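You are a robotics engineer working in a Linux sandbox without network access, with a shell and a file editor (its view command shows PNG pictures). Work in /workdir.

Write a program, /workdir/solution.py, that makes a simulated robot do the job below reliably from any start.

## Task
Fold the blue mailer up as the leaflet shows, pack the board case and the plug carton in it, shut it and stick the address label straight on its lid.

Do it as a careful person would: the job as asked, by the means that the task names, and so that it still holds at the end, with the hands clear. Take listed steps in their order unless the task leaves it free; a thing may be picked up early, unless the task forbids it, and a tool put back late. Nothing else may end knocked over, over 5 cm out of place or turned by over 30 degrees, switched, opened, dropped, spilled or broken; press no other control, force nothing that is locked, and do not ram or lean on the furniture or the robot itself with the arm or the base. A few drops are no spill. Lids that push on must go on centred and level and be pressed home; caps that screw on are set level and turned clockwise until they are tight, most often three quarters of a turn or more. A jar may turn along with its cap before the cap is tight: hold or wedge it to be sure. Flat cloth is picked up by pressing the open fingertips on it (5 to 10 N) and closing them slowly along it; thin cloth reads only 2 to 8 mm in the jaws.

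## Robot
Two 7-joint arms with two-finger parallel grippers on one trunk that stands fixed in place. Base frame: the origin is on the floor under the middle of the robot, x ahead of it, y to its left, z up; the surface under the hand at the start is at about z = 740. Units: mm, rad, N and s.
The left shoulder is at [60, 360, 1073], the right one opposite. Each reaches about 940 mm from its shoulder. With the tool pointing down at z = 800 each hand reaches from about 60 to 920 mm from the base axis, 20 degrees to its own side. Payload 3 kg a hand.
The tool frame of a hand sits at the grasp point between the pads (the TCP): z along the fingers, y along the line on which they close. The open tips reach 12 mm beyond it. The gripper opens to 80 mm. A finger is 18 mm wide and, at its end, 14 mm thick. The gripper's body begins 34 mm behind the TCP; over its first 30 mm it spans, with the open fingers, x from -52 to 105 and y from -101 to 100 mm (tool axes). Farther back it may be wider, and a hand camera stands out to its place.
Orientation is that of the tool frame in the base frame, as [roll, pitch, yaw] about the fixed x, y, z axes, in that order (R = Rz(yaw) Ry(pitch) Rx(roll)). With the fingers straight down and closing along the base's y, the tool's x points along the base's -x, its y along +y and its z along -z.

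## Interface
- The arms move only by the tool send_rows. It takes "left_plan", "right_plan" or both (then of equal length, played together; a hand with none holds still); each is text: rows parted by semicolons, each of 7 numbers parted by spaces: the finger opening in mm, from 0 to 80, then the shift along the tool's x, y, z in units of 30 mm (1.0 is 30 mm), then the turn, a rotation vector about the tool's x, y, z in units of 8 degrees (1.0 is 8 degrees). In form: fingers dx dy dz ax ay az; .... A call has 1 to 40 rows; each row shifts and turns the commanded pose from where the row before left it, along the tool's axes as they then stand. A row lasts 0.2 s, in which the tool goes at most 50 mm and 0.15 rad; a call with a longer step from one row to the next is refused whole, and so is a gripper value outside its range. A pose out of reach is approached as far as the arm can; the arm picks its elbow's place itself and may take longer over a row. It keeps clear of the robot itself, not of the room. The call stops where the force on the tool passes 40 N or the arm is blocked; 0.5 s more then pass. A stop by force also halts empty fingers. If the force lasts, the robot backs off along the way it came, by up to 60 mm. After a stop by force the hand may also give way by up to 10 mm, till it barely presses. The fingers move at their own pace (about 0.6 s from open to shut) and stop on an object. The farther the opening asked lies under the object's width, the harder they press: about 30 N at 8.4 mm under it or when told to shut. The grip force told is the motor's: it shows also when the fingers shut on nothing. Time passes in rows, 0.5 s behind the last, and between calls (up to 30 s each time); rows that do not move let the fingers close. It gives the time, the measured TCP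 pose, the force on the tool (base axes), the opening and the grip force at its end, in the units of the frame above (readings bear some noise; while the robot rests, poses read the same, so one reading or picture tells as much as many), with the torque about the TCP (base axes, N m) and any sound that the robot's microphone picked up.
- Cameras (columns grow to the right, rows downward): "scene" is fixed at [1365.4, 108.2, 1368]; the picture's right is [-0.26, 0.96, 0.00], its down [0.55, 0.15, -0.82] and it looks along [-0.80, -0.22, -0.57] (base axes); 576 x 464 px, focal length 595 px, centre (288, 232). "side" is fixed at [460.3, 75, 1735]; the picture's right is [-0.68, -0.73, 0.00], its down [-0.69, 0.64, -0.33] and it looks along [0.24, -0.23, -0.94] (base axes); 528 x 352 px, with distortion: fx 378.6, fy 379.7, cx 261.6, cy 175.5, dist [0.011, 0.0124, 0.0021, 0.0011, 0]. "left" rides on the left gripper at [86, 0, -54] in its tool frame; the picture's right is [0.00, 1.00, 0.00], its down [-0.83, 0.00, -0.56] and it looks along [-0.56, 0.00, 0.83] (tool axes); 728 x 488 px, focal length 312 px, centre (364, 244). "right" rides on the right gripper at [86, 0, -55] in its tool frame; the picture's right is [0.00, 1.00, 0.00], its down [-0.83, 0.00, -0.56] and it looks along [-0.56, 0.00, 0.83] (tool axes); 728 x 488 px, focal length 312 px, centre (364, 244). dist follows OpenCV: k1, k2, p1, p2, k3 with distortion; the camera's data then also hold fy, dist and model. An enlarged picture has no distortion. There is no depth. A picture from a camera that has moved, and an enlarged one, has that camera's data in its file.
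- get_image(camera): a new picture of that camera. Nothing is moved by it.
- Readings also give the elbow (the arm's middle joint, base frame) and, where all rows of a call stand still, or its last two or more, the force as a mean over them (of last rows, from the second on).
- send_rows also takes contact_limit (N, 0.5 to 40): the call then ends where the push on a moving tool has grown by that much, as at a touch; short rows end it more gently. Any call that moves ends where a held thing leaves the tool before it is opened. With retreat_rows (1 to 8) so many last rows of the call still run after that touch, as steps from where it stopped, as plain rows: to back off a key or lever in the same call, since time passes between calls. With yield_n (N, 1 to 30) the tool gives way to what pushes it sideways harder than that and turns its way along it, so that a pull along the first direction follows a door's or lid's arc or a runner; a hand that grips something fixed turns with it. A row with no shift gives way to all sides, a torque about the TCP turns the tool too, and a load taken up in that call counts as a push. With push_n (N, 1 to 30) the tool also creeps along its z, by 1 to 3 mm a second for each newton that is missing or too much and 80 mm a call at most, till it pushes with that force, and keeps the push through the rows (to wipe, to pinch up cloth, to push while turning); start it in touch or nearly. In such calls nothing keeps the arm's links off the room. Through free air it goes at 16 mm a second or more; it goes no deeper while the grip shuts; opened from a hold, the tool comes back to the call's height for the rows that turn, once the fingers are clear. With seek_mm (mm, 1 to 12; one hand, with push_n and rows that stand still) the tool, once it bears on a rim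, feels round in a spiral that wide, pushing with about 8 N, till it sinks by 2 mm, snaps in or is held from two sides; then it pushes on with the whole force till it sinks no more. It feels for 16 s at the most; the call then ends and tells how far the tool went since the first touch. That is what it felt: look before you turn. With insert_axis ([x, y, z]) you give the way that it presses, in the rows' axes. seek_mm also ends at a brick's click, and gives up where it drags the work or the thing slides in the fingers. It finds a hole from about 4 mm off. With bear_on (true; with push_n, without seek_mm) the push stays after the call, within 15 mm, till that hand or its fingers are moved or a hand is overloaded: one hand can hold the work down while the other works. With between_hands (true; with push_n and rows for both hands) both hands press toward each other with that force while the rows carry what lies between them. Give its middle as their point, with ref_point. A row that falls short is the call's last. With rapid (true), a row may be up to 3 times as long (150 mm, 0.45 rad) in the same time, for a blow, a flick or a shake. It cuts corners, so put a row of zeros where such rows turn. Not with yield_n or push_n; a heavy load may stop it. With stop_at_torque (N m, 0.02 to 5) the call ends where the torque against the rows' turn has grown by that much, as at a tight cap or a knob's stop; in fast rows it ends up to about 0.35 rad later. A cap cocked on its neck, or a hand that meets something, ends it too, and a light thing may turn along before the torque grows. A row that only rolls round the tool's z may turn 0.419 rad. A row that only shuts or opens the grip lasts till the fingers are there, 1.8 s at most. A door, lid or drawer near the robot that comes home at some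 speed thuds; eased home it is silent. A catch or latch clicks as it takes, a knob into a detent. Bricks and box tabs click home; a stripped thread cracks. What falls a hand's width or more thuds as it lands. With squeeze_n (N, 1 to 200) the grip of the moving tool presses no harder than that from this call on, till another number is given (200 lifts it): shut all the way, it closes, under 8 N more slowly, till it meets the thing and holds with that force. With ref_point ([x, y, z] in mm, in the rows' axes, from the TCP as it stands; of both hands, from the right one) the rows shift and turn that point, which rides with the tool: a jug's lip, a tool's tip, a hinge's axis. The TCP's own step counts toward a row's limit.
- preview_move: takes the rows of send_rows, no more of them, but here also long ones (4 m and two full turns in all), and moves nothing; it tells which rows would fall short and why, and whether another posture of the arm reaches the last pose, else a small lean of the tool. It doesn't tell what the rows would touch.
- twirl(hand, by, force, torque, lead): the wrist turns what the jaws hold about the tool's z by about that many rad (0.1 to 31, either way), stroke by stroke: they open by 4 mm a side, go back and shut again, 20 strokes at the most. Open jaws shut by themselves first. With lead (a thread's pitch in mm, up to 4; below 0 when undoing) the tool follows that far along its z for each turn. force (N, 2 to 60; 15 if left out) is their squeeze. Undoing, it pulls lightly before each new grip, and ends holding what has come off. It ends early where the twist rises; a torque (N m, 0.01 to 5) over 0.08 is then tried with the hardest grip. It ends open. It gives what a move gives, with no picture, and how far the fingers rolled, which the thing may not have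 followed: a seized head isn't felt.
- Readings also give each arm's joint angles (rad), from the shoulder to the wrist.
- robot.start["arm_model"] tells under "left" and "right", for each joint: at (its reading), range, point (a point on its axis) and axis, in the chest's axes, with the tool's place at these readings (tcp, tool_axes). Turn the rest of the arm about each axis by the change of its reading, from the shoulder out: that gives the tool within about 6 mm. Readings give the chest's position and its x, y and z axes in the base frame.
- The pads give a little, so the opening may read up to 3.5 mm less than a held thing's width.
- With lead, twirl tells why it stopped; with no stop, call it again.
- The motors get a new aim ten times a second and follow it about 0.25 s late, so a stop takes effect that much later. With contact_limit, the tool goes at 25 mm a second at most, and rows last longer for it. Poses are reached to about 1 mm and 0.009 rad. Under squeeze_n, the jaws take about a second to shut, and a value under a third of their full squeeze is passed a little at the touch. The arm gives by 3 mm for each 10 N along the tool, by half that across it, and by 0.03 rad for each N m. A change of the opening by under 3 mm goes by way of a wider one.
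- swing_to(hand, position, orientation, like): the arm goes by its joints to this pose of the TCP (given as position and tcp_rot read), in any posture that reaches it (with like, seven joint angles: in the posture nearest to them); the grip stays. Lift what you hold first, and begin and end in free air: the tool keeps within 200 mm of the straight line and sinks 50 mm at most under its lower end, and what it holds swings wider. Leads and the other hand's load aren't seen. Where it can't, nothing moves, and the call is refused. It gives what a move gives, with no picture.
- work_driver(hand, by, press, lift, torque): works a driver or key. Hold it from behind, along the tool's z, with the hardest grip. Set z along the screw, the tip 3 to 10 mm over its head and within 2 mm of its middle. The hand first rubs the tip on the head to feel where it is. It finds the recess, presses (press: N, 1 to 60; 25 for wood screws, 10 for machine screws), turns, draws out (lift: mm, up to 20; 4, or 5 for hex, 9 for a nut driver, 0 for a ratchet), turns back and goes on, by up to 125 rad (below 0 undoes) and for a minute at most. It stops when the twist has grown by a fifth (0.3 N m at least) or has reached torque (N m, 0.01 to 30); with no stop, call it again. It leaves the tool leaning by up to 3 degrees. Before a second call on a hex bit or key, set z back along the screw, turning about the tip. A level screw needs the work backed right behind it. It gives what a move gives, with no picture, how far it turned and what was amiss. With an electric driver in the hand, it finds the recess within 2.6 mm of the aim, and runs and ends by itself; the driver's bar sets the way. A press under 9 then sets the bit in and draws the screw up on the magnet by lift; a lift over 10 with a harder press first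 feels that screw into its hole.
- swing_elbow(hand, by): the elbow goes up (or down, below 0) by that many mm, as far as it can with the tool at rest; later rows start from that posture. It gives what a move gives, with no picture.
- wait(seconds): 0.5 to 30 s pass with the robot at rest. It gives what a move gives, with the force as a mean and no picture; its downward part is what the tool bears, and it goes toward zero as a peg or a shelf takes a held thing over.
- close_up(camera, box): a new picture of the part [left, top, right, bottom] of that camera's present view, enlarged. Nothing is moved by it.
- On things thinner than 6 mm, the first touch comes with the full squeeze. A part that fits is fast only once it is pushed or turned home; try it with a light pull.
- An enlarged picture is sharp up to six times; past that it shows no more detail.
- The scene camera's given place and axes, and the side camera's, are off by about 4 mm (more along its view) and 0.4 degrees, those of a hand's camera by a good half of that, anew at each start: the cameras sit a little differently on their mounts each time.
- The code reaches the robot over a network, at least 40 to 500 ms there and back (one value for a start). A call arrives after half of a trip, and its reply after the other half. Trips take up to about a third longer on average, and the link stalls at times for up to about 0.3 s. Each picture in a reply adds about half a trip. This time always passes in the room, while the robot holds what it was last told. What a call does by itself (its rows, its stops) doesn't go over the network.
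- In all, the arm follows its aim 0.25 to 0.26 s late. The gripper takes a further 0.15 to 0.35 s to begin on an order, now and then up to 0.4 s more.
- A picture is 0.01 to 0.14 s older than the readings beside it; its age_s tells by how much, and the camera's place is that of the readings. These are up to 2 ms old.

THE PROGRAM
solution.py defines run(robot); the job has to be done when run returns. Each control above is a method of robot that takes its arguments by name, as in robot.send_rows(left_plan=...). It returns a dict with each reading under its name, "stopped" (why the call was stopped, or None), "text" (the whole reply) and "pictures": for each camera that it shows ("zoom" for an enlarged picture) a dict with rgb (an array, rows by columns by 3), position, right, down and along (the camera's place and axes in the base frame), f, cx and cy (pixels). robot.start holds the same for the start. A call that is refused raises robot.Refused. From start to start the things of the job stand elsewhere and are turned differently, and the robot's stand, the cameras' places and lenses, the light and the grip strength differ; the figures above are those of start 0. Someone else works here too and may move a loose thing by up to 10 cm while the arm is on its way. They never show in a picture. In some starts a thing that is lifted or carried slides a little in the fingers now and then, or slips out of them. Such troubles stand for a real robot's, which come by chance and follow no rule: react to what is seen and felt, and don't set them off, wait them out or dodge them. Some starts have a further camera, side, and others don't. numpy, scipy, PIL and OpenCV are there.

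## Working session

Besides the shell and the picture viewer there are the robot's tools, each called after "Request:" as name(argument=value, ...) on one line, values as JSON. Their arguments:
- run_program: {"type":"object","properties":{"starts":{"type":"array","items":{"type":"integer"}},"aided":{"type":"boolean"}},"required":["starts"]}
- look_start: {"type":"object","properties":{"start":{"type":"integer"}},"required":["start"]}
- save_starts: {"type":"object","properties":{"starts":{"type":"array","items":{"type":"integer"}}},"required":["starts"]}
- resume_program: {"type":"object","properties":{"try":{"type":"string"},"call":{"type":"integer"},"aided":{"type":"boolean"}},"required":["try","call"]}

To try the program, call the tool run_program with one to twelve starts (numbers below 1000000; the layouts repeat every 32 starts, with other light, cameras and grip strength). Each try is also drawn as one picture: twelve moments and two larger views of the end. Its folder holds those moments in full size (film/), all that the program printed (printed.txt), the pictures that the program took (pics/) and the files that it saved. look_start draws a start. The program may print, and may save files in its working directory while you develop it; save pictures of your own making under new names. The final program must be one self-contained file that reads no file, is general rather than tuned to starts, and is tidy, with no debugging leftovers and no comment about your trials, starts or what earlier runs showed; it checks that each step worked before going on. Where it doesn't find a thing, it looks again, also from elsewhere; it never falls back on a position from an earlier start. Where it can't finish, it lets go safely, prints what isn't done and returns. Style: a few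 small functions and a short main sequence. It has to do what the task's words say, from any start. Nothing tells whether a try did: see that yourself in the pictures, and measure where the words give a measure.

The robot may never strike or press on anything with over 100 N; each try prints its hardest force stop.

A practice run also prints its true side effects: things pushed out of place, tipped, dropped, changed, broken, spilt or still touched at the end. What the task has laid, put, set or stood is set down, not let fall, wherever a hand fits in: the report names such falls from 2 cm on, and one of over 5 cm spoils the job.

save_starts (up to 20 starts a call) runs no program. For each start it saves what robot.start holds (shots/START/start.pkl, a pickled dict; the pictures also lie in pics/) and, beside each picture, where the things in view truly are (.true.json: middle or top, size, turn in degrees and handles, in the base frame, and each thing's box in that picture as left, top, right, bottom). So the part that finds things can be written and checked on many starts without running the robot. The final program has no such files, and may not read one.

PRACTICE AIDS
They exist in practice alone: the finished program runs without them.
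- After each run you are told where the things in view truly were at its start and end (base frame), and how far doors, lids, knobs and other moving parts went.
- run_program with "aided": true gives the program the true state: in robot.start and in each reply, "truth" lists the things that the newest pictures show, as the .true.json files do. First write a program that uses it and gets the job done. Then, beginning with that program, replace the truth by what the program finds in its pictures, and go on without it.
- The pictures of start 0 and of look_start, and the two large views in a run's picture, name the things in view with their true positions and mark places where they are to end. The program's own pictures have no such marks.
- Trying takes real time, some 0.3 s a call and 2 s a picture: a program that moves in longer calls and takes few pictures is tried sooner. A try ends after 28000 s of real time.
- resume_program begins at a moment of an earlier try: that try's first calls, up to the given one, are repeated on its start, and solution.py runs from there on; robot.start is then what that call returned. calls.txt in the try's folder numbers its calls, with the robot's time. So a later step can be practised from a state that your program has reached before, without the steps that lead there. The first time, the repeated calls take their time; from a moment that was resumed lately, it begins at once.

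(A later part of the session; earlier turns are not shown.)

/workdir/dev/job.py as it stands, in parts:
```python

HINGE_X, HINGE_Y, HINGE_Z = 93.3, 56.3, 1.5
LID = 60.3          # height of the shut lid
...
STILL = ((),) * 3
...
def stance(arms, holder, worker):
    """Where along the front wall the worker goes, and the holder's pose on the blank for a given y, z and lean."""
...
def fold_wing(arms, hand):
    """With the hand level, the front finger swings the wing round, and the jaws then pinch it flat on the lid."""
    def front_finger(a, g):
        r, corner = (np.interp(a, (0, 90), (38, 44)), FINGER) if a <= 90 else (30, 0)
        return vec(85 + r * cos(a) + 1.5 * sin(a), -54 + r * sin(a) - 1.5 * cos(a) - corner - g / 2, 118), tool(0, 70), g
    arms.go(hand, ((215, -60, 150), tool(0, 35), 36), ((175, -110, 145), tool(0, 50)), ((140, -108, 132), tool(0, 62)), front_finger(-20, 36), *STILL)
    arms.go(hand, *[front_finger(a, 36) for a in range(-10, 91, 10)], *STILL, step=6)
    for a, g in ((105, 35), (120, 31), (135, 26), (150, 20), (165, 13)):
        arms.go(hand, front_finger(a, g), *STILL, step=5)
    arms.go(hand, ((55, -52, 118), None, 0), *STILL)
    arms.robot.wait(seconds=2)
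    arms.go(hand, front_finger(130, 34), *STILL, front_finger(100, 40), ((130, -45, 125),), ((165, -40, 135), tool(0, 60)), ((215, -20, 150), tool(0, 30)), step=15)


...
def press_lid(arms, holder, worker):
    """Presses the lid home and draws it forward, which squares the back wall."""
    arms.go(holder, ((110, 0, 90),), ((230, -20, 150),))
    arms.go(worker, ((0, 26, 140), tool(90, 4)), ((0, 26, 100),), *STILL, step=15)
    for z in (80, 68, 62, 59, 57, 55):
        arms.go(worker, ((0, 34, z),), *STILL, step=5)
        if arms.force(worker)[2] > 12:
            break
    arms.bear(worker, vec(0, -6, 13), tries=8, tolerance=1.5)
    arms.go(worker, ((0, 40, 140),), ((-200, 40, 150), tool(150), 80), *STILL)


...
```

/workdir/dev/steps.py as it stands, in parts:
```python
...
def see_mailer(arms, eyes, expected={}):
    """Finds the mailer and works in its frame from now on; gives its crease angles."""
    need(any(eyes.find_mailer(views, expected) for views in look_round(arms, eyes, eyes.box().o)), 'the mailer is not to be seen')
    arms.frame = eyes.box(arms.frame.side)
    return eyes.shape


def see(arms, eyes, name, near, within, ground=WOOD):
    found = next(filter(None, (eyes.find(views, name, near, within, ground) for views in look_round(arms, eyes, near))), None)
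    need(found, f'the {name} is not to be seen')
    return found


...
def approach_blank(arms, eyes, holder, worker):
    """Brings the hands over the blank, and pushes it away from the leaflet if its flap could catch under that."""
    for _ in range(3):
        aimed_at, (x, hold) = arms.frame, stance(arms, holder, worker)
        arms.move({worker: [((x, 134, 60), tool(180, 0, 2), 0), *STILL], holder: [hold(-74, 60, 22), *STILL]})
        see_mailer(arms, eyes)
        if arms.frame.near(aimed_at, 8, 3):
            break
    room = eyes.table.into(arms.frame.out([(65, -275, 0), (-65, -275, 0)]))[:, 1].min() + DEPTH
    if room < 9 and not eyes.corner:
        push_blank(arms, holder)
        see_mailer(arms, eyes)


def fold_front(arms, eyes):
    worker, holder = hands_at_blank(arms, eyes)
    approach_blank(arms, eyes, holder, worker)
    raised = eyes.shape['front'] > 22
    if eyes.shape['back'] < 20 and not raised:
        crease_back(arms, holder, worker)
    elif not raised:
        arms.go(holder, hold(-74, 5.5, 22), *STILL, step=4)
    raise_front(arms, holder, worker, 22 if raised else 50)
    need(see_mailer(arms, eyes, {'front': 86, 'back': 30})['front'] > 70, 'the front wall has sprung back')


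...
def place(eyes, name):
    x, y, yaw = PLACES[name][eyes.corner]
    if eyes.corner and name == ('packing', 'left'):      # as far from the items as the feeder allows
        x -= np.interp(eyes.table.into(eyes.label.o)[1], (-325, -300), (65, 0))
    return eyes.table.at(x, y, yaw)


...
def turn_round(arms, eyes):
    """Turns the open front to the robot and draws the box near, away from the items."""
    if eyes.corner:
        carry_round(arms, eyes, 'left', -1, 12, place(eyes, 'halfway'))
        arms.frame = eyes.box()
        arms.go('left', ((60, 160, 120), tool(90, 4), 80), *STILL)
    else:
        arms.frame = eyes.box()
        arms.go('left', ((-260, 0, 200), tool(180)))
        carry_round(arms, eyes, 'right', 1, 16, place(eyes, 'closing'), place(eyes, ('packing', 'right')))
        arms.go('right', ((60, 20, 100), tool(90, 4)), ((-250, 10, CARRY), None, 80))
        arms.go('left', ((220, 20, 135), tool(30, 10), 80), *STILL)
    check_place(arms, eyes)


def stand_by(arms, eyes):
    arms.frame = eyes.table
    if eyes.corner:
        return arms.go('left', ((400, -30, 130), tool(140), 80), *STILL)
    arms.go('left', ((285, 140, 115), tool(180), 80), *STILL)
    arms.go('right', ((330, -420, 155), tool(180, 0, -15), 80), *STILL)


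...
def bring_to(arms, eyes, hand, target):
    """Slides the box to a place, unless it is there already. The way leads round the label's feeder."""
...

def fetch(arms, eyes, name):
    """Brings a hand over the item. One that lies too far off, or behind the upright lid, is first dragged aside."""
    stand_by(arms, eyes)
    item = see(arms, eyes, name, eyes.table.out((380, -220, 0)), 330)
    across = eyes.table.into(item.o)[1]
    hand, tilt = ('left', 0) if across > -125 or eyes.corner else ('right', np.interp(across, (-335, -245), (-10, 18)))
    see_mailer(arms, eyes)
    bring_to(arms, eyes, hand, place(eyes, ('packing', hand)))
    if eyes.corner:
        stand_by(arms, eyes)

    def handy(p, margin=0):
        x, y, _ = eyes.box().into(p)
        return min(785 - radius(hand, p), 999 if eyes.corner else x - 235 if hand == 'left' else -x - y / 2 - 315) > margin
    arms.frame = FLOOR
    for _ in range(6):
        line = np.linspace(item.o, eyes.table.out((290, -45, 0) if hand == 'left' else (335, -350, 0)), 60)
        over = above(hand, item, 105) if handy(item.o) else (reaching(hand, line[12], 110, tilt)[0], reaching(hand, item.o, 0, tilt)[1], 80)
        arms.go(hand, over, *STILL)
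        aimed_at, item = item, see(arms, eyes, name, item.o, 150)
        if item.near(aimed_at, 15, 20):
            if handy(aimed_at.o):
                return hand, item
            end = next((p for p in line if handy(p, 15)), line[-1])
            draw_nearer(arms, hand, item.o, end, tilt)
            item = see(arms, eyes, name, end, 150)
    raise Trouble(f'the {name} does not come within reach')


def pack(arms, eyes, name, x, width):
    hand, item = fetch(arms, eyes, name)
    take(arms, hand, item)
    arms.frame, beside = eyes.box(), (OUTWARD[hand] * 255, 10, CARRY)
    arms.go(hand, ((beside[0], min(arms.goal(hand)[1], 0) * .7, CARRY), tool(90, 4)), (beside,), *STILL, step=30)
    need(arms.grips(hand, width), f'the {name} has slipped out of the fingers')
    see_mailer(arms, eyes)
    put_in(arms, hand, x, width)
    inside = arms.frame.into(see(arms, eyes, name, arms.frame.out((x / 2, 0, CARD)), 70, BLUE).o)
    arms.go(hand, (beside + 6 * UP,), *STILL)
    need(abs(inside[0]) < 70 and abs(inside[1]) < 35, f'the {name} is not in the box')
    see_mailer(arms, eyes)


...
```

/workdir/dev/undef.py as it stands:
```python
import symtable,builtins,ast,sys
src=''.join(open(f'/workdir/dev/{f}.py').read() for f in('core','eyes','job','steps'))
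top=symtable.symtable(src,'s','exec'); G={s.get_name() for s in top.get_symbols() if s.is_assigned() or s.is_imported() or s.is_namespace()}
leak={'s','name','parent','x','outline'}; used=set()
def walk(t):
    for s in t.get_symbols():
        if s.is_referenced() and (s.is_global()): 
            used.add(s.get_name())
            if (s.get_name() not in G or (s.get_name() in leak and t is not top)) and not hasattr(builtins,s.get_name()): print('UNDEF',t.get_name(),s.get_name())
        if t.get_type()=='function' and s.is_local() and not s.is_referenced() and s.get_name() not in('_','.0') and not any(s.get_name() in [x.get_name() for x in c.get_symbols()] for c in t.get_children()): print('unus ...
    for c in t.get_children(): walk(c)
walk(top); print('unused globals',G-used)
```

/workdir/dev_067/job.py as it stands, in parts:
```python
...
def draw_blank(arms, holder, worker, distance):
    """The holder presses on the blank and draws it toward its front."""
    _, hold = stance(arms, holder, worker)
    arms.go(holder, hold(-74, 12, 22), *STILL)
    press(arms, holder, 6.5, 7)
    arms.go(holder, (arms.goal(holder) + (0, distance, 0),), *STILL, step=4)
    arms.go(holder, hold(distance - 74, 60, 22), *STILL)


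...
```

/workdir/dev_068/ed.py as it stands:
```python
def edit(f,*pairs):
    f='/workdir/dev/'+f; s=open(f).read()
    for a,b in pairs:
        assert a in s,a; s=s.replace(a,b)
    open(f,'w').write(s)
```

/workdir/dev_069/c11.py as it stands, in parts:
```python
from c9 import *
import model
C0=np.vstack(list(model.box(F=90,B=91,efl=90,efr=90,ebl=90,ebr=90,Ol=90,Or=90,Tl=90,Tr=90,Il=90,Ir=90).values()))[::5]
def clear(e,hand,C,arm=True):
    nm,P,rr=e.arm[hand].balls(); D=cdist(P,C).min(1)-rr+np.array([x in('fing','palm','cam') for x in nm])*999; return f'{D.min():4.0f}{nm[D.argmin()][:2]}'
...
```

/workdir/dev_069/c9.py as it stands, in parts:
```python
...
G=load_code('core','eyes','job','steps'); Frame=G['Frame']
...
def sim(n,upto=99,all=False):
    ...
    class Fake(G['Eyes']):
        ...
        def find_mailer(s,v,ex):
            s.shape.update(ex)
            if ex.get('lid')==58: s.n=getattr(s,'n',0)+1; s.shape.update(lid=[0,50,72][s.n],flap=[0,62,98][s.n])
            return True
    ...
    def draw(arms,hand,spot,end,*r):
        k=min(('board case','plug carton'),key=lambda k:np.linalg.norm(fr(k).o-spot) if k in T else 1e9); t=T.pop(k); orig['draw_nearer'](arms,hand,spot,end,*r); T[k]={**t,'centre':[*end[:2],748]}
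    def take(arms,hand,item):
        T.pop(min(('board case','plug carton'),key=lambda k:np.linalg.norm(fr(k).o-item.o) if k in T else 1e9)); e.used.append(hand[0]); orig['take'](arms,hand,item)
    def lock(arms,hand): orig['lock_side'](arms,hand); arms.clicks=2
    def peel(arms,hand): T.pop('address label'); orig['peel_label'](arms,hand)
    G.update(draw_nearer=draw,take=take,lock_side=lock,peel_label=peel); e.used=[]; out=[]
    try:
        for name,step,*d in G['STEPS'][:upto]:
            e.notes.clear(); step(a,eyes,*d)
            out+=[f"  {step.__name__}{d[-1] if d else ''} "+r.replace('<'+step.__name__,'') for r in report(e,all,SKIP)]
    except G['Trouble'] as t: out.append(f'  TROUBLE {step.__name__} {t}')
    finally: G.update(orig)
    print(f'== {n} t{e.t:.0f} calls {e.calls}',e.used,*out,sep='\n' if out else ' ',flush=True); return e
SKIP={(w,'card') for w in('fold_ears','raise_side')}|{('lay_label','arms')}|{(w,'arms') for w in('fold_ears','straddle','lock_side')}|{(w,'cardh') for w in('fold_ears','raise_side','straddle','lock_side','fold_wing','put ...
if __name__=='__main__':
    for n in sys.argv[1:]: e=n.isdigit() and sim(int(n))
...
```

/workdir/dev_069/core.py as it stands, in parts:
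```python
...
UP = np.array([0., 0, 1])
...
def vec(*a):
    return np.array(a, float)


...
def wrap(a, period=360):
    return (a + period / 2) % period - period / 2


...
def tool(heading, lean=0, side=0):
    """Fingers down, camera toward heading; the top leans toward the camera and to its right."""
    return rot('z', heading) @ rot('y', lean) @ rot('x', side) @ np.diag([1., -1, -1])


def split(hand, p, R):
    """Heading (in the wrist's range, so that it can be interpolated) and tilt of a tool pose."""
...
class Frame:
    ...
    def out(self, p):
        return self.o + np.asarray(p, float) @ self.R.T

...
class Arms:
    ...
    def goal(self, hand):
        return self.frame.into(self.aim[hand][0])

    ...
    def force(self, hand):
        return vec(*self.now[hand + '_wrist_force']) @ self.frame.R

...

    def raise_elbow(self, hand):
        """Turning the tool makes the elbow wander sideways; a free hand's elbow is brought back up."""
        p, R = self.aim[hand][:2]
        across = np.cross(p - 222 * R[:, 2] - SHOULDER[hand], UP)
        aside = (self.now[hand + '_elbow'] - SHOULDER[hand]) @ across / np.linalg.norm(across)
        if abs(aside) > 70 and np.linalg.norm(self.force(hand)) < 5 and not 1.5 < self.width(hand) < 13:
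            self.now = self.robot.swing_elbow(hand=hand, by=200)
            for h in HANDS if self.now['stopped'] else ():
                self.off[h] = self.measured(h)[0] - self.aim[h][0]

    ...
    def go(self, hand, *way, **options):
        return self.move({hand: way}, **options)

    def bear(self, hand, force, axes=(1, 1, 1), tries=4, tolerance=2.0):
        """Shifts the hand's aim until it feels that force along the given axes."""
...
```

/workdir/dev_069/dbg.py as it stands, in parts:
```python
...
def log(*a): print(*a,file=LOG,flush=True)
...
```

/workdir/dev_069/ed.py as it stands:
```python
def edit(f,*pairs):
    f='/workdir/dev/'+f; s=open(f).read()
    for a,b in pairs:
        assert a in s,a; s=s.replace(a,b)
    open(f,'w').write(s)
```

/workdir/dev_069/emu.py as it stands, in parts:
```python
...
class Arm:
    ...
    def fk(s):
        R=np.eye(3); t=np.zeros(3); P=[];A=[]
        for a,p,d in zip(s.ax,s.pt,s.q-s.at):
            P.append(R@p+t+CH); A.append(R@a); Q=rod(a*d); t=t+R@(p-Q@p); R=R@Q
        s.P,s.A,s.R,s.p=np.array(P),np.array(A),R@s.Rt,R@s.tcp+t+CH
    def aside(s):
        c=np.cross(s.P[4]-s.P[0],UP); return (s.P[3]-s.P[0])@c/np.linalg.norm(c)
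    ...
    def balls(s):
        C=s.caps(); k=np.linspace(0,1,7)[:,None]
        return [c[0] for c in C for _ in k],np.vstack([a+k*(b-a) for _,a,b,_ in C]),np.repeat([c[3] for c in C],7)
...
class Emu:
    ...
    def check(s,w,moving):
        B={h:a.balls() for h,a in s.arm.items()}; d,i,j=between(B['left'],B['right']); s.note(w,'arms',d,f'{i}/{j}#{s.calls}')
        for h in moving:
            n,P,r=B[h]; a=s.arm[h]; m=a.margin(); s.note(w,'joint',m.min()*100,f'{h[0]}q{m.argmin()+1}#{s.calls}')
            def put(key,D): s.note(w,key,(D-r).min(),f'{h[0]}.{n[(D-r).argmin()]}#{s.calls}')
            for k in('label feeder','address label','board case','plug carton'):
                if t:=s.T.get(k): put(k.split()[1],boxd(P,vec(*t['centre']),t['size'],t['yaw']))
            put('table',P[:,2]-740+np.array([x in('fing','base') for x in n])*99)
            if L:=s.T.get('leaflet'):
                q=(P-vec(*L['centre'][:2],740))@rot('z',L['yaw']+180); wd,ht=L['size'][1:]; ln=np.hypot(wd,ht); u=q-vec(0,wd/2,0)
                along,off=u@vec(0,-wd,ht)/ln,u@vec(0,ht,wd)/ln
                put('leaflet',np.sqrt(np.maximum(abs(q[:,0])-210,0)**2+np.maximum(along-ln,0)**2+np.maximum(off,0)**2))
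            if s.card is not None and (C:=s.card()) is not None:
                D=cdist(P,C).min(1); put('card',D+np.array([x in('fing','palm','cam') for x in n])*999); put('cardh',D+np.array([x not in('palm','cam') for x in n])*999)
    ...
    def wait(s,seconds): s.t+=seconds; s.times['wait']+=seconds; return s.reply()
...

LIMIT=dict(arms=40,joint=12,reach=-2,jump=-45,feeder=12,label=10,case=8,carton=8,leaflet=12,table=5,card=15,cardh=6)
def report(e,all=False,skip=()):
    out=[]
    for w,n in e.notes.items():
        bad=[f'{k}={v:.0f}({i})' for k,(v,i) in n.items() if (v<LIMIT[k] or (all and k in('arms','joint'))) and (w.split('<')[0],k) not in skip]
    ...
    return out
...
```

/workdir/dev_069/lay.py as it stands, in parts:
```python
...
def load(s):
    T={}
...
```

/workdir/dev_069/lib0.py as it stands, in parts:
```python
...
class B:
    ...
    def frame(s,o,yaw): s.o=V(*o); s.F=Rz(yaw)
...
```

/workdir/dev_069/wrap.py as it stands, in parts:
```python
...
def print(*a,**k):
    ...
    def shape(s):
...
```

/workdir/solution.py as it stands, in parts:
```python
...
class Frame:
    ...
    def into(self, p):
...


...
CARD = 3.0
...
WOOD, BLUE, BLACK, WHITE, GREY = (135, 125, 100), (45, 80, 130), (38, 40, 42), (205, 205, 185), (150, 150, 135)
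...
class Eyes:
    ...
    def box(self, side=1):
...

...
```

```bash
cd /workdir && for d in runs/069_*; do echo $d $(grep -c "SEE mailer False" $d/log.txt) tucks $(grep -c tuck_flap $d/log.txt) $(grep "^END" $d/log.txt | grep -o " \(B\|L\|T\|F\)=[0-9]*"); done; grep -h "stopped in" runs/069_*/log.txt | cut -c1-150; grep "press_lid" runs/069_start172/log.txt | cut -c1-130
```

```text
runs/069_start164 0 tucks 11 B=87 F=91 L=95 T=84
runs/069_start165 0 tucks 11 B=89 F=91 L=94 T=86
runs/069_start170 0 tucks 11 B=88 F=91 L=94 T=85
runs/069_start171 0 tucks 11 B=89 F=91 L=93 T=86
runs/069_start172 0 tucks 11 B=84 F=91 L=98 T=80
runs/069_start175 0 tucks 11 B=88 F=91 L=94 T=85
runs/069_start176 0 tucks 11 B=88 F=91 L=94 T=86
runs/069_start181 0 tucks 11 B=88 F=91 L=94 T=85
runs/069_start185 0 tucks 11 B=89 F=91 L=94 T=86
runs/069_start187 0 tucks 0
runs/069_start190 0 tucks 11 B=88 F=91 L=95 T=84
runs/069_start191 0 tucks 11 B=89 F=91 L=93 T=86
#190 lock_side<roll_side t436 L[88.8 5.4 35.6] g14 f[0.2 0.3 0.9] Ir=98 Tr=74 M[540,2,742]/-89/0 stopped in row 6 (left hand): the held thing left the
#134 lock_side<roll_side t290 fl[2 -1 2] R[87.9 6.2 34.7] g14 f[0.7 -1. 0.8] Il=94 Tl=76 M[600,8,742]/-90/0 ebl=89 stopped in row 6 (right hand): the 
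#192 lock_side<roll_side t440 L[83.9 6.9 33.1] g24 f[0.4 0.1 1.4] Ir=59 M[590,11,742]/-90/0 efr=92 stopped in row 6 (left hand): the held thing left t
#130 lock_side<roll_side t292 R[87.1 6.3 34.1] g16 f[1.3 -0.4 0.9] Il=91 Tl=78 M[595,11,742]/-90/0 ebl=90 efl=90 stopped in row 5 (right hand): the he
#133 lock_side<roll_side t297 R[88.6 5.7 34.2] g12 f[0.8 -0.3 -0.1] Il=107 Tl=70 M[595,12,742]/-90/0 stopped in row 6 (right hand): the held thing lef
#167 fold_ears<turn_ears_in t351 L[120.6 -111.7 43.9] g56 f[3.1 -2. 9.3] B=91 ebr=-13 stopped in row 4 (left hand): the force on the tool passed its l
#202 lock_side<roll_side t435 L[84.2 6.2 33.4] g38 f[-1.1 -0.3 0. ] fr[1 -2 3] Ir=56 Tr=90 M[550,10,742]/-90/0 efr=89 stopped in row 5 (left hand): th
#206 lock_side<roll_side t442 L[88.7 6.4 34.9] g9 f[3.7 -0.6 1.4] fr[-3 -1 1] Ir=111 Tr=69 M[551,6,742]/-90/0 stopped in row 4 (left hand): the held t
#188 lock_side<roll_side t423 L[84.7 7.1 34. ] g24 f[0.6 0.1 -0.3] Ir=59 M[550,-91,742]/-91/0 stopped in row 6 (left hand): the held thing left the to
#132 lock_side<roll_side t301 R[86.4 5.3 33.8] g17 f[-2.8 -0.6 -0.3] Il=89 Tl=78 M[594,-91,742]/-90/0 ebl=89 efl=89 stopped in row 6 (right hand): the
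#135 lock_side<roll_side t306 fl[1 -2 5] R[88. 6. 33.3] g25 f[-0.7 -0.7 -0.4] Il=109 M[594,-90,742]/-90/0 stopped in row 6 (right hand): the held thin
#49 raise_front<fold_front t103 L[14.9 -31.7 4.3] g70 f[0. 0. 1.5] M[576,-63,741]/-110/0 stopped in row 2 (left hand): the force on the tool passed it
#350 fold_wing<turn_wings_in t676 R[152.3 -108.7 137.7] g36 f[-0.3 0.3 -0.4] q[-0.5 0.8 0.7 1.7 0.7 0.8 -2.1] C[603,46,751]/0/0 stopped in row 9 (righ
#130 lock_side<roll_side t320 R[87.4 5.6 35.2] g16 f[-0.2 0. -0.3] Il=103 Tl=71 M[651,-91,742]/-90/0 stopped in row 4 (right hand): the held thing lef
#162 fold_ears<turn_ears_in t379 L[120.2 -115.3 41.8] g50 f[-0.4 -0.1 -0.1] B=91 M[608,-96,742]/-90/0 ebr=-17 stopped in row 1 (left hand): the force 
#198 lock_side<roll_side t472 L[88.1 5.2 35.4] g14 f[0.1 0.1 -0.9] Ir=101 Tr=72 M[606,-93,742]/-90/0 stopped in row 4 (left hand): the held thing left
#422 press_lid<shut_lid t811 L[228.1 -20.7 150.2] g70 f[-0.1 -0.3 -1. ] C[559,40,751]/-180/0  stops so far: 1, the hardest at 40 N
#423 press_lid<shut_lid t814 R[0. 25.6 101.1] g0 f[-0.3 0. 0.3]   stops so far: 1, the hardest at 40 N
#424 raise_elbow<press_lid elbow right t815 [ 1.2  0.5 -0.6  2.1  0.4  0.6  0.4] -> [ 1.1  0.5 -0.4  2.1  0.3  0.6  0.5] 
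#425 press_lid<shut_lid t818 R[0.9 33.9 80.8] g0 f[-0. -0.5 1.2] L=86 T=92 C[559,41,751]/-180/0  stops so far: 1, the hardest at 4
#426 press_lid<shut_lid t820 R[-0.4 33.8 67.6] g0 f[-0.4 -0.3 1. ] L=93 T=86  stops so far: 1, the hardest at 40 N
#427 press_lid<shut_lid t821 R[-0.4 34.1 61.1] g0 f[0.1 0.4 0.5] L=97 T=82  stops so far: 1, the hardest at 40 N
#428 press_lid<shut_lid t823 R[-0.8 34.8 58.4] g0 f[0.6 -0.7 1.2]   stops so far: 1, the hardest at 40 N
#429 press_lid<shut_lid t824 R[-0.7 34.7 58.2] g0 f[-1.5 2.9 5.1]   stops so far: 1, the hardest at 40 N
#430 press_lid<shut_lid t826 R[-0.7 34.6 58.2] g0 f[-2.8 3.3 7.9] T=80  stops so far: 1, the hardest at 40 N
#431 bear<press_lid t827 R[-0.6 34.6 58.1] g0 f[-3. 0.2 10. ]   stops so far: 1, the hardest at 40 N
#432 bear<press_lid t828 R[-0.6 34.6 58.1] g0 f[-1.2 -2.4 12.1]   stops so far: 1, the hardest at 40 N
#433 bear<press_lid t829 R[-0.4 35.4 57.7] g0 f[-0.6 -2.7 10.8]   stops so far: 1, the hardest at 40 N
#434 bear<press_lid t830 R[-0.4 35.6 57.7] g0 f[-0.8 -3.4 13.1] T=82  stops so far: 1, the hardest at 40 N
#435 bear<press_lid t832 R[-0.4 35.7 57.7] g0 f[-1.3 -2.7 13.5]   stops so far: 1, the hardest at 40 N
#436 bear<press_lid t833 R[-0.6 36.2 58. ] g0 f[0.4 -2.6 11.3] M[557,5,742]/91/0 C[558,-31,752]/2/0  stops so far: 1, the hardest 
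#437 bear<press_lid t834 R[-0.6 36.3 58. ] g0 f[1.3 -2.4 14.2]   stops so far: 1, the hardest at 40 N
#438 bear<press_lid t835 R[-0.6 37.9 58. ] g0 f[-0.2 -2.9 12.9] L=95 T=84  stops so far: 1, the hardest at 40 N
#439 press_lid<shut_lid t839 R[-200.2 40.2 150.8] g79 f[1. 0.6 -0.1] M[557,5,741]/91/0 C[558,-31,751]/2/0 C[558,41,751]/-180/0  st
```

```bash
cd /workdir && grep "wing" /tmp/em_30.txt | cut -c1-200; grep -B3 -A3 "^#350 " runs/069_start190/log.txt | cut -c1-330; grep -B2 -A3 "^#167 " runs/069_start172/log.txt | cut -c1-150;  grep -B2 -A3 "^#162 " runs/069_start191/log.txt | cut -c1-150; grep -h "limit at" runs/06[789]_*/log.txt | grep -v "raise_back" | awk '{print $2}' | sort | uniq -c
```

```text
  turn_wings_in grip_front: joint=0(lq1#316)
  turn_wings_in pinch_front<grip_front: joint=1(lq1#318)
  turn_wings_in fold_wing: joint=1(lq1#311)
  turn_wings_in let_go<leave_front: joint=1(lq1#332)
#348 look<look_round get_image left 
#349 look<look_round get_image right 
SEE mailer True cpu0 (603,9,-270) err(-1,-1,-0.2) q[0.77] front=91 back=91 lid=0 flap=-0 frontE+=90 backE+=90 wing+=96 side+=90 frontE-=90 backE-=90 side-=91 || B=91 F=90 Il=92 Ir=90 Ol=90 Or=90 Tl=88 Tr=90 ebl=90 ebr=90 efl=90 efr=90 wl=100 wr=-1
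#350 fold_wing<turn_wings_in t676 R[152.3 -108.7 137.7] g36 f[-0.3 0.3 -0.4] q[-0.5 0.8 0.7 1.7 0.7 0.8 -2.1] C[603,46,751]/0/0 stopped in row 9 (right hand): the arm was blocked; the commanded pose is now the measured one the right forearm leant on something, up to 28 N | stops so far: 2, the hardest at 40 N
#351 fold_wing<turn_wings_in t677 L[-25.6 55.6 37.6] g3 f[-1. 2.5 6.5]   the right forearm leant on something, up to 11 N | stops so far: 2, the hardest at 40 N
#352 raise_elbow<fold_wing elbow right t678 [-0.5  0.8  0.7  1.7  0.7  0.8 -2.1] -> [-0.2  0.7  0.4  1.7  1.   0.9 -2.2] 
#353 fold_wing<turn_wings_in t680 fl[-2 2 7] R[120.8 -100.7 118.5] g36 f[0.1 0.2 0.8]   stops so far: 2, the hardest at 40 N
SEE mailer True cpu0 (552,9,-90) err(-1,1,-0.1) q[0.62] front=88 back=85 lid=1 flap=6 frontE+=90 backE+=90 side+=90 backE-=-42 || B=86 F=91 Il=93 Ol=9
#166 fold_ears<turn_ears_in t350 L[117.4 -114.9 41.5] g0 f[-0.4 0.5 -0.3] fr[0 2 8] M[552,8,742]/-90/0  
#167 fold_ears<turn_ears_in t351 L[120.6 -111.7 43.9] g56 f[3.1 -2. 9.3] B=91 ebr=-13 stopped in row 4 (left hand): the force on the tool passed its l
#168 fold_ears<turn_ears_in t353 R[-52.2 56.6 39.8] g3 f[-1.2 0.8 8.4] M[552,8,741]/-90/0  stops so far: 1, the hardest at 40 N
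#169 fold_ears<turn_ears_in t355 L[117.9 -102.9 39.2] g80 f[0.5 -0.7 0.3] fr[-2 2 9] M[552,8,742]/-90/0 ebr=32  stops so far: 1, the hardest at 40 N
#170 fold_ears<turn_ears_in t359 L[154.7 -35.6 33.6] g80 f[-0.4 -0.5 0.3] fr[-1 1 7] ebr=5  stops so far: 1, the hardest at 40 N
SEE mailer True cpu0 (607,-93,-89) err(-0,1,0.1) q[0.65] front=88 back=86 lid=0 flap=3 frontE+=90 backE+=90 side+=89 backE-=-43 || B=86 F=91 Il=92 Ol=
#161 fold_ears<turn_ears_in t378 L[118.3 -114.7 39.4] g0 f[-0.1 -0.6 0.3] fr[-2 2 10]   
#162 fold_ears<turn_ears_in t379 L[120.2 -115.3 41.8] g50 f[-0.4 -0.1 -0.1] B=91 M[608,-96,742]/-90/0 ebr=-17 stopped in row 1 (left hand): the force 
#163 fold_ears<turn_ears_in t381 R[-54.6 55.2 40.1] g3 f[-3.9 3. 6.9] M[607,-95,742]/-90/0  stops so far: 1, the hardest at 40 N
#164 fold_ears<turn_ears_in t384 L[117.8 -101.4 38.8] g80 f[0. -0.3 0.2] fr[-4 2 6] ebr=32  stops so far: 1, the hardest at 40 N
#165 fold_ears<turn_ears_in t388 L[153.7 -35.4 34.4] g80 f[-0.2 -1. 0.5] fr[-2 2 8] M[606,-95,742]/-90/0 ebr=5  stops so far: 1, the hardest at 40 N
      4 Trouble
      1 crease_back<fold_front
      3 draw_blank<approach_blank
      4 fold_ears<turn_ears_in
      2 press<raise_front
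      1 raise_front<fold_front
      2 rub_label<stick_label
      1 slide<place_mailer
```

```bash
cd /workdir && grep "leant" runs/06[4789]_*/log.txt | sed 's/runs.//; s/.log.txt//' | awk '{s=$0; sub(/.*the (left|right) [a-z ]* leant/,"",s); match($0,/the (left|right) [a-z ]* leant[^|]*/); print $1,$2,substr($0,RSTART,RLENGTH)}' | cut -c1-140; grep "^#35[0-9] " runs/069_start190/log.txt | cut -c1-150 | tail -7; grep "^#3[34][0-9] " runs/069_start190/log.txt | grep -i "elbow\|leave" | cut -c1-150
cat > /tmp/k1.py <<'E'
import sys; sys.path.insert(0,'/workdir/dev')
from emu import *
e=Emu(30); a=e.arm['right']
for q in ([-0.5,0.8,0.7,1.7,0.7,0.8,-2.1],[-0.2,0.7,0.4,1.7,1.,0.9,-2.2]):
    a.q=np.array(q); a.fk(); e.notes.clear(); e.check('w',['right']); print(a.p.round(),{k:(round(v[0]),v[1]) for k,v in e.notes['w'].items()})
print(e.T['leaflet'])
E
cd dev; python3 /tmp/k1.py
```

```text
064_start72:#392 fold_wing<turn_wings_in the right forearm leant on something, up to 24 N 
064_start72:#393 fold_wing<turn_wings_in the right forearm leant on something, up to 20 N 
067_start116:#85 slide<place_mailer the left forearm leant on something, up to 7 N 
067_start116:#86 slide<place_mailer the left forearm leant on something, up to 29 N 
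067_start116:#87 let_go<turn_end_out the left forearm leant on something, up to 27 N 
068_start114:#123 lock_side<roll_side the left forearm leant on something, up to 10 N
068_start114:#124 lock_side<roll_side the left forearm leant on something, up to 7 N
068_start114:#125 lock_side<roll_side the left forearm leant on something, up to 7 N
068_start114:#130 lock_side<roll_side the left forearm leant on something, up to 11 N
069_start190:#350 fold_wing<turn_wings_in the right forearm leant on something, up to 28 N 
069_start190:#351 fold_wing<turn_wings_in the right forearm leant on something, up to 11 N 
#353 fold_wing<turn_wings_in t680 fl[-2 2 7] R[120.8 -100.7 118.5] g36 f[0.1 0.2 0.8]   stops so far: 2, the hardest at 40 N
#354 fold_wing<turn_wings_in t686 fl[-2 2 8] R[87.6 -41.9 117.9] g36 f[1.1 -1.7 0. ] L=3 M[604,10,743]/90/1 C[604,-26,753]/-179/1 C[603,46,752]/0/1 wr
#355 raise_elbow<fold_wing elbow right t687 [-0.3  0.8  0.6  1.9  1.2  0.9 -2.5] -> [ 0.   0.7  0.2  1.9  1.4  1.1 -2.5] 
#356 fold_wing<turn_wings_in t688 fl[-1 1 8] R[87.2 -41.6 117.9] g36 f[1.5 0.7 0.4] M[604,10,742]/90/1 C[604,-26,752]/-179/1  stops so far: 2, the har
#357 fold_wing<turn_wings_in t690 fl[-1 1 7] R[80.9 -42.1 118.6] g36 f[2.2 -1.1 0.3] wr=100  stops so far: 2, the hardest at 40 N
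#358 fold_wing<turn_wings_in t691 fl[-3 0 8] R[73. -42.9 119. ] g31 f[2.7 0.1 -0.9] L=1 C[605,-26,752]/-179/1 C[603,46,751]/0/1 wr=117  stops so far: 
#359 fold_wing<turn_wings_in t693 fl[-2 0 8] R[65.7 -44.8 118.8] g26 f[2.8 -0.4 -0.1] L=-1 M[604,10,742]/90/0 C[605,-26,752]/-179/0 C[603,46,751]/0/0 
#336 let_go<leave_front t656 R[-33.6 68.5 102.1] g46 f[0.4 -0.2 -0.5] M[604,10,741]/90/0 C[604,-26,751]/-179/0 wl=100  stops so far: 1, the hardest at
#337 leave_front<turn_wings_in t659 R[-213.8 29.8 149.3] g80 f[-0.7 0.2 -0.3]   stops so far: 1, the hardest at 40 N
[ 740. -190.  909.] {'arms': (284, 'palm/fing#0'), 'joint': (93, 'rq2#0'), 'feeder': (194, 'r.base#0'), 'label': (230, 'r.palm#0'), 'case': (104, 'r.cam#0'), 'carton': (187, 'r.fing#0'), 'table': (27, 'r.base#0'), 'leaflet': (88, 'r.l6#0')}
[ 726. -147.  906.] {'arms': (248, 'palm/cam#0'), 'joint': (103, 'rq2#0'), 'feeder': (193, 'r.palm#0'), 'label': (210, 'r.palm#0'), 'case': (96, 'r.cam#0'), 'carton': (165, 'r.fing#0'), 'table': (27, 'r.base#0'), 'leaflet': (115, 'r.l6#0')}
{'name': 'leaflet', 'centre': [645.0, -433.0, 873.0], 'size': [420.0, 193.0, 265.0], 'yaw': 180.0, 'tilt': 0, 'foot_top_z': [740.0, 1005.0], 'box': [0, 248, 43, 326]}
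```

```bash
cd /workdir && grep -B1 -A2 "^#392 " runs/064_start72/log.txt | cut -c1-200; cat > /tmp/k1.py <<'E'
import sys; sys.path.insert(0,'/workdir/dev')
from emu import *
import re,glob
def low(a,q):
    a.q=np.array(q); a.fk(); n,P,r=a.balls(); d=P[:,1]-r; return round(d.min()),n[d.argmin()],P[d.argmin()].round().tolist(),round(a.aside())
e=Emu(30); a=e.arm['right']
print(low(a,[-0.5,0.8,0.7,1.7,0.7,0.8,-2.1])); print(a.P.round())
rows=[]
for f in glob.glob('/workdir/runs/06[4789]_*/log.txt'):
    n=int(re.findall(r'start(\d+)',f)[0]); e=Emu(n%32); a=e.arm['right']; L=e.T.get('leaflet')
    if not L or abs(wrap(L['yaw']-180))>10: continue
    for l in open(f):
        if 'elbow right' in l:
            q=[float(x) for x in re.findall(r'\[([^]]*)\]',l)[0].split()]; r=low(a,q); rows.append((r[0]-L['centre'][1],n,l.split()[:2],r[1:]))
for r in sorted(rows)[:16]: print(r)
E
cd dev; python3 /tmp/k1.py
```

```text
SEE mailer True cpu1 (563,8,-269) err(-2,-1,0.6) q[0.65] front=93 back=91 lid=0 flap=-0 frontE+=90 backE+=90 wing+=98 side+=93 frontE-=90 backE-=90 side-=91 || B=91 F=90 Il=90 Ir=88 L=-1 Ol=90 Or=90 T
#392 fold_wing<turn_wings_in t868 fl[-2 2 5] R[153.3 -107.3 132.5] g36 f[1.1 0.7 -0.2] q[-0.5 0.8 0.6 1.9 1. 0.9 -2.3] M[565,9,742]/90/0 C[565,-22,751]/0/0 stopped in row 10 (right hand): the arm was 
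#393 fold_wing<turn_wings_in t870 L[-25.5 55.2 37. ] g3 f[1.6 -0.9 2. ] M[564,8,742]/90/0 C[565,-22,752]/0/0  the right forearm leant on something, up to 20 N | stops so far: 2, the hardest at 40 N
#394 raise_elbow<fold_wing elbow right t871 [-0.5  0.8  0.6  1.9  1.   0.9 -2.3] -> [-0.2  0.7  0.3  1.8  1.2  1.1 -2.4] 
(-556, 'elbow', [325.0, -496.0, 1220.0], 95)
[[  60. -360. 1073.]
 [  60. -360. 1073.]
 [ 259. -469. 1293.]
 [ 323. -443. 1248.]
 [ 647. -333. 1056.]
 [ 647. -333. 1056.]
 [ 733. -272.  966.]]
(-132.0, 72, ['#394', 'raise_elbow<fold_wing'], ('elbow', [320.0, -505.0, 1220.0], 96))
(-123.0, 190, ['#352', 'raise_elbow<fold_wing'], ('elbow', [325.0, -496.0, 1220.0], 95))
(-107.0, 99, ['#352', 'raise_elbow<fold_wing'], ('elbow', [333.0, -479.0, 1220.0], 90))
(-87.0, 51, ['#351', 'raise_elbow<fold_wing'], ('elbow', [340.0, -460.0, 1221.0], 76))
(-82.0, 45, ['#9', 'raise_elbow<survey'], ('elbow', [285.0, -447.0, 1302.0], 76))
(-78.0, 175, ['#319', 'raise_elbow<draw_nearer'], ('elbow', [344.0, -451.0, 1220.0], 84))
(-78.0, 190, ['#355', 'raise_elbow<fold_wing'], ('elbow', [344.0, -451.0, 1220.0], 96))
(-76.0, 170, ['#10', 'raise_elbow<survey'], ('elbow', [285.0, -447.0, 1302.0], 76))
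(-74.0, 72, ['#10', 'raise_elbow<survey'], ('elbow', [285.0, -447.0, 1302.0], 76))
(-74.0, 175, ['#10', 'raise_elbow<survey'], ('elbow', [285.0, -447.0, 1302.0], 76))
(-65.0, 45, ['#19', 'raise_elbow<fold_front'], ('shoulder', [60.0, -428.0, 1073.0], 75))
(-64.0, 97, ['#21', 'raise_elbow<crease_back'], ('shoulder', [60.0, -428.0, 1073.0], 92))
(-62.0, 124, ['#22', 'raise_elbow<crease_back'], ('shoulder', [53.0, -428.0, 1073.0], 87))
(-62.0, 175, ['#254', 'raise_elbow<fetch'], ('elbow', [362.0, -435.0, 1190.0], 66))
(-59.0, 55, ['#17', 'raise_elbow<fold_front'], ('shoulder', [53.0, -428.0, 1073.0], 83))
(-59.0, 190, ['#96', 'raise_elbow<fold_ears'], ('elbow', [349.0, -432.0, 1221.0], 82))
```

```bash
cd /workdir/dev && python3 - <<'E'
s=open('emu.py').read()
s=s.replace("                along,off=u@","                put('wall',q[:,1]+118)\n                along,off=u@").replace("LIMIT=dict(","LIMIT=dict(wall=45,")
open('emu.py','w').write(s)
E
cd ..; dev/em 8 30 3 19 15 >/dev/null; grep -o "^ *[a-z_0-9-]* [a-z_]*.*wall=[^ ]*" /tmp/em_{8,30,3,19,15}.txt | sed 's/:[^:]*wall/ wall/'
cd dev; cat > /tmp/e1.py <<'E'
from ed import edit
edit('core.py',
("def raise_elbow(self, hand):","def raise_elbow(self, hand, leeway=70):"),("abs(aside) > 70","abs(aside) > leeway"))
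edit('job.py',
("HINGE_X, HINGE_Y, HINGE_Z = 93.3, 56.3, 1.5","HINGE_Y, HINGE_Z = 56.3, 1.5        # the front wall's crease"),
("""    arms.go(hand, ((215, -60, 150), tool(0, 35), 36), ((175, -110, 145), tool(0, 50)), ((140, -108, 132), tool(0, 62)), front_finger(-20, 36), *STILL)
""","""    for p, lean in (((215, -60, 150), 35), ((175, -110, 145), 50)):
        arms.go(hand, (p, tool(0, lean), 36))
        arms.raise_elbow(hand, 30)
    arms.go(hand, ((140, -108, 132), tool(0, 62)), front_finger(-20, 36), *STILL)
"""),
("""        arms.go(worker, ((0, 34, z),), *STILL, step=5)
        if arms.force(worker)[2] > 12:
            break
    arms.bear(worker, vec(0, -6, 13), tries=8, tolerance=1.5)
""","""        arms.go(worker, ((0, 32, z),), *STILL, step=5)
        if arms.force(worker)[2] > 12:
            break
    for _ in range(5):
        arms.bear(worker, 13 * UP, axes=(1, 0, 1))
        if arms.force(worker)[1] > -6:
            arms.go(worker, (arms.goal(worker) + (0, 2.5, 0),), *STILL)
    arms.robot.wait(seconds=6)
"""),
("""    arms.go(worker, ((0, 40, 140),), ((-200, 40, 150), tool(150), 80), *STILL)""","""    arms.go(worker, ((0, 44, 140),), ((-200, 40, 150), tool(150), 80), *STILL)"""))
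edit('steps.py',
("""        arms.go(holder, hold(-74, 5.5, 22), *STILL, step=4)
""","""        _, hold = stance(arms, holder, worker)
        arms.go(holder, hold(-74, 5.5, 22), *STILL, step=4)
"""))
E
PYTHONPATH=$PYTHONPATH:. python3 /tmp/e1.py; python3 undef.py | grep -v "^unused [a-z_]* [a-zA-Z]*$"; cd ..; dev/em $(seq 0 31) >/dev/null; echo; grep -o "^ *[a-z_0-9-]* [a-z_]*.*wall=[^ ]*" /tmp/em_{?,??}.txt | sed 's/:[^:]*wall/ wall/' | sort -t= -k2 -n | head -20; grep TROUBLE /tmp/em_{?,??}.txt
```

```text
unused globals {'_', 'run', 'trace'}

/tmp/em_28.txt:  turn_wings_in fold_wing wall=28(r.elbow#252)
/tmp/em_6.txt:  turn_wings_in fold_wing wall=35(r.elbow#254)
/tmp/em_0.txt:  survey survey<sim wall=39(r.elbow#2)
/tmp/em_10.txt:  roll_side1 raise_side wall=43(r.elbow#70)
/tmp/em_4.txt:  turn_wings_in fold_wing wall=44(r.elbow#251)
```

```bash
cd /workdir/dev && python3 - <<'E'
s=open('c9.py').read()
i=s.index("    try:\n        for name,step"); j=s.index("    finally: G.update(orig)")
s=s[:i]+"""    import random,traceback; random.seed(n); need0=G['need']; A0,E0=G['Arms'],G['Eyes']
    def need(c,t):
        if not('place is out' in t or 'held up' in t or 'label' in t or 'met some' in t or 'nothing' in t or 'slipped' in t or 'in the box' in t) and random.random()<(.03 if 'to be seen' in t else .2):
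            if 'front wall has' in t: eyes.shape['front']=random.choice([13,50])
            if 'wing has' in t: eyes.shape['wing',a.frame.side]=60
            if 'clicked' in t: eyes.shape['side',a.frame.side]=random.choice([10,80])
            c=False
        need0(c,t)
    def flush(*t):
        out.extend('    '+r for r in report(e,all,SKIP) if re.search(r'(arms|feeder|label|leaflet|wall|card|cardh|case|carton)=-',r)); e.notes.clear(); out.append('  '+t[0])
    G.update(need=need,Arms=lambda r:a,Eyes=lambda r:eyes,print=flush); orig.update(need=need0,Arms=A0,Eyes=E0)
    try: G['run'](e)
    except Exception: out.append(traceback.format_exc())
"""+s[j:]
s=s.replace("import model","import model,re").replace("s.n=getattr(s,'n',0)+1","s.n=min(2,getattr(s,'n',0)+1)")
s=s[:s.index("if __name__")]+"""
seen=set()
def tr(f,ev,arg):
    if f.f_code.co_filename in('job','steps','core'):
        seen.add((f.f_code.co_filename,f.f_lineno)); return tr
sys.settrace(tr); sim(int(sys.argv[1])); sys.settrace(None)
import pickle; pickle.dump(seen,open(f'/tmp/cov{sys.argv[1]}.pkl','wb'))
"""
open('c11.py','w').write(s)
E
cd ..; rm -f /tmp/cov*.pkl; C=c11 dev/em 0 2 5 8 12 14 16 18 20 27 30 31 > /dev/null; for n in 0 2 5 8 12 14 16 18 20 27 30 31; do grep -B1 "^    [a-z]\|Error\|Not done" /tmp/em_$n.txt | grep -v "^--" | cut -c1-150 | sed "s/^/$n/"; done | head -60; python3 - <<'E'
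import pickle,glob,ast
seen=set().union(*[pickle.load(open(f,'rb')) for f in glob.glob('/tmp/cov*.pkl')])
for f in('job','steps'):
    src=open(f'/workdir/dev/{f}.py').read(); L=src.split('\n')
    for fn in ast.parse(src).body:
        if isinstance(fn,ast.FunctionDef):
            for n in ast.walk(fn):
                if isinstance(n,ast.stmt) and n is not fn and (f,n.lineno) not in seen and not L[n.lineno-1].strip().startswith(('"""','break')): print(f,n.lineno,L[n.lineno-1].strip()[:110])
E
```

```text
0['r']
0    pinch_front<hold_front: card=-2(l.wrist#49)
0  Trouble in packing the board case: the board case is not to be seen
0  Not done: packing the board case, packing the plug carton, turning the wings in, shutting the lid, sticking the label on
2  Trouble in turning the first ears in: the mailer has not followed the hand
2    pinch_front<hold_front: card=-1(l.wrist#88)
2  Trouble in turning the box round: the mailer has not followed the hand
2    turn_round: arms=-66(fore/fore2#252) joint=10(lq7#246) cardh=-3(l.palm#253)
2    pinch_side<carry_round: arms=-67(wrist/l6#247)
2    slide<place_mailer: arms=-44(fore/fore2#249)
2    let_go<carry_round: arms=-19(fore/fore2#251)
5  Trouble in turning the first ears in: the front wall is not between the fingers
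5    pinch_front<hold_front: card=-1(l.wrist#62)
5  Trouble in turning the first ears in: the front wall is not between the fingers
5    pinch_front<hold_front: card=-1(l.wrist#68)
5  Trouble in turning the wings in: the front wall is not between the fingers
5  Not done: turning the wings in, shutting the lid, sticking the label on
8  Trouble in turning the first ears in: the front wall is not between the fingers
8    pinch_front<hold_front: card=-1(l.wrist#81)
8  Trouble in turning the first ears in: the front wall is not between the fingers
8    pinch_front<hold_front: card=-1(l.wrist#87)
8  Trouble in sticking the label on: the mailer is not to be seen
8    look_round<<genexpr>: arms=-7(wrist/l6#452) wall=33(r.elbow#456)
8  Trouble in sticking the label on: the address label is not to be seen
8    look_round<<genexpr>: arms=-7(wrist/l6#462) wall=32(r.elbow#466)
8  Trouble in sticking the label on: the address label is not to be seen
8    look_round<<genexpr>: arms=-7(wrist/l6#472) wall=32(r.elbow#476)
8  Trouble in sticking the label on: the address label is not to be seen
8    look_round<<genexpr>: arms=-7(wrist/l6#482) wall=32(r.elbow#486)
8  Trouble in sticking the label on: the address label is not to be seen
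8  Not done: sticking the label on
12  Trouble in turning the first ears in: the front wall is not between the fingers
12    pinch_front<hold_front: card=-0(l.wrist#94)
12  Trouble in turning the first ears in: the front wall is not between the fingers
12    pinch_front<hold_front: card=-1(l.wrist#100)
12  Trouble in turning the first ears in: the mailer has not followed the hand
12  Not done: turning the first ears in, rolling the first side wall, turning the other ears in, rolling the other side wall, turning the box round, pac
14  Trouble in packing the board case: the board case is not to be seen
14  Not done: packing the board case, packing the plug carton, turning the wings in, shutting the lid, sticking the label on
16['r', 'l']
16    lift_edge<crease_back: arms=-1(cam/wrist#17)
16  Trouble in raising the back wall: the back wall has sprung back
16    slide<place_mailer: card=-3(l.wrist#67)
16    pinch_front<hold_front: card=-5(l.wrist#66)
18  Trouble in raising the front wall: the finger does not feel the edge
18    lock_side<lock: card=-2(l.wrist#109)
20  Trouble in raising the back wall: the back wall has sprung back
20    pinch_front<hold_front: card=-1(l.wrist#72)
27  Trouble in raising the front wall: the front wall has sprung back
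27    fold_front: cardh=-14(r.cam#55)
27  Trouble in sticking the label on: the address label is not to be seen
27  Not done: sticking the label on
30  Trouble in raising the front wall: the finger does not feel the edge
30    raise_back<fold_back: joint=10(lq6#45) leaflet=8(r.cam#42) card=-20(l.wrist#46) cardh=-14(l.cam#46)
31  Trouble in turning the first ears in: the mailer has not followed the hand
31    pinch_front<hold_front: card=-5(l.wrist#123)
31  Trouble in turning the first ears in: the front wall is not between the fingers
31    pinch_front<hold_front: card=-5(l.wrist#129)
31    slide<place_mailer: card=-3(l.wrist#130)
31  Trouble in turning the first ears in: the mailer has not followed the hand
job 16 return arms.go(hand, ((x, y, z + (arms.force(hand)[2] - .5) * GIVE[2]),))
job 28 for _ in range(10):
job 34 return False
job 29 f = arms.force(hand)
job 30 missing = push + np.clip(f[2], 0, 4) - f @ out
job 31 if missing < 1:
job 33 arms.go(hand, (arms.goal(hand) - .5 * missing * out + max(0, f[2] - 1.5) * GIVE * UP,), (), ())
job 32 return True
steps 56 arms.frame = FLOOR
steps 57 arms.move({h: [((520 + shift, 300 * OUTWARD[h], 300), tool(180, -10), 80), *STILL] for h in HANDS})
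steps 59 raise Trouble('the blank is not to be seen')
steps 277 raise Trouble(f'the {name} does not come within reach')
steps 355 arms.go(hand, ((*arms.goal(hand)[:2], 4),), step=10, contact_limit=5)
```

```bash
cd /workdir/dev && cat > /tmp/e1.py <<'E'
from ed import edit
edit('steps.py',
("""    \"\"\"Turns the open front to the robot and draws the box near, away from the items.\"\"\"
""","""    \"\"\"Turns the open front to the robot and draws the box near, away from the items.\"\"\"
    if abs(wrap(eyes.shape['yaw'] - place(eyes, 'halfway').yaw)) < 45:
        return
"""),
("""def fetch(arms, eyes, name):
    \"\"\"Brings a hand over the item. One that lies too far off, or behind the upright lid, is first dragged aside.\"\"\"
    stand_by(arms, eyes)
    item = see(arms, eyes, name, eyes.table.out((380, -220, 0)), 330)
""","""def fetch(arms, eyes, name, item):
    \"\"\"Brings a hand over the item. One that lies too far off, or behind the upright lid, is first dragged aside.\"\"\"
"""),
("""    see_mailer(arms, eyes)
    bring_to(arms, eyes, hand, place(eyes, ('packing', hand)))
""","""    bring_to(arms, eyes, hand, place(eyes, ('packing', hand)))
"""),
("""def pack(arms, eyes, name, x, width):
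    hand, item = fetch(arms, eyes, name)
""","""def in_box(eyes, item):
    x, y, _ = eyes.box().into(item.o)
    return abs(x) < 70 and abs(y) < 35


def pack(arms, eyes, name, x, width):
    stand_by(arms, eyes)
    item = see(arms, eyes, name, eyes.table.out((380, -220, 0)), 330)
    see_mailer(arms, eyes)
    if in_box(eyes, item):
        return
    hand, item = fetch(arms, eyes, name, item)
"""),
("""    inside = arms.frame.into(see(arms, eyes, name, arms.frame.out((x / 2, 0, CARD)), 70, BLUE).o)
""","""    item = see(arms, eyes, name, arms.frame.out((x / 2, 0, CARD)), 70, BLUE)
"""),
("""    need(abs(inside[0]) < 70 and abs(inside[1]) < 35, f'the""","""    need(in_box(eyes, item), f'the"""))
E
PYTHONPATH=$PYTHONPATH:. python3 /tmp/e1.py; python3 undef.py | grep -v "^unused [a-z_]* [a-zA-Z]*$"; cd ..; cat mk; W=60 dev/em 0 14 18 27 30 | sed 's/==/\n==/g'; echo; ./mk dbg; head -12 solution.py; cp -r dev dev_070
```

```text
unused globals {'run', '_', 'trace'}
#!/bin/bash
# mk: final program; mk dbg [extra]: with logging
cd /workdir; cat dev/core.py dev/eyes.py dev/job.py dev/steps.py > solution.py
if [ -n "$1" ]; then cat dev/dbg.py dev/wrap.py >> solution.py; fi
if [ -n "$2" ]; then cat dev/$2.py >> solution.py; fi
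python3 -m py_compile solution.py

== 0 t1085 calls 366['r', 'r'] survey survey: wall=39(r.elbo

== 14 t1190 calls 420['l', 'l'] fold_front lift_edge: arms=2

== 18 t1133 calls 401['l', 'l'] fold_front crease_back: feed

== 27 t1099 calls 377['l', 'l'] fold_front lift_edge: arms=3

== 30 t1212 calls 465['r', 'r'] fold_front raise_front: arms

import contextlib
import itertools
import re

import cv2
import numpy as np
from scipy.optimize import least_squares
from scipy.spatial.transform import Rotation

HANDS = ('left', 'right')
SHOULDER = {'left': np.array([60., 360, 1073]), 'right': np.array([60., -360, 1073])}
TABLE = 740.0
```

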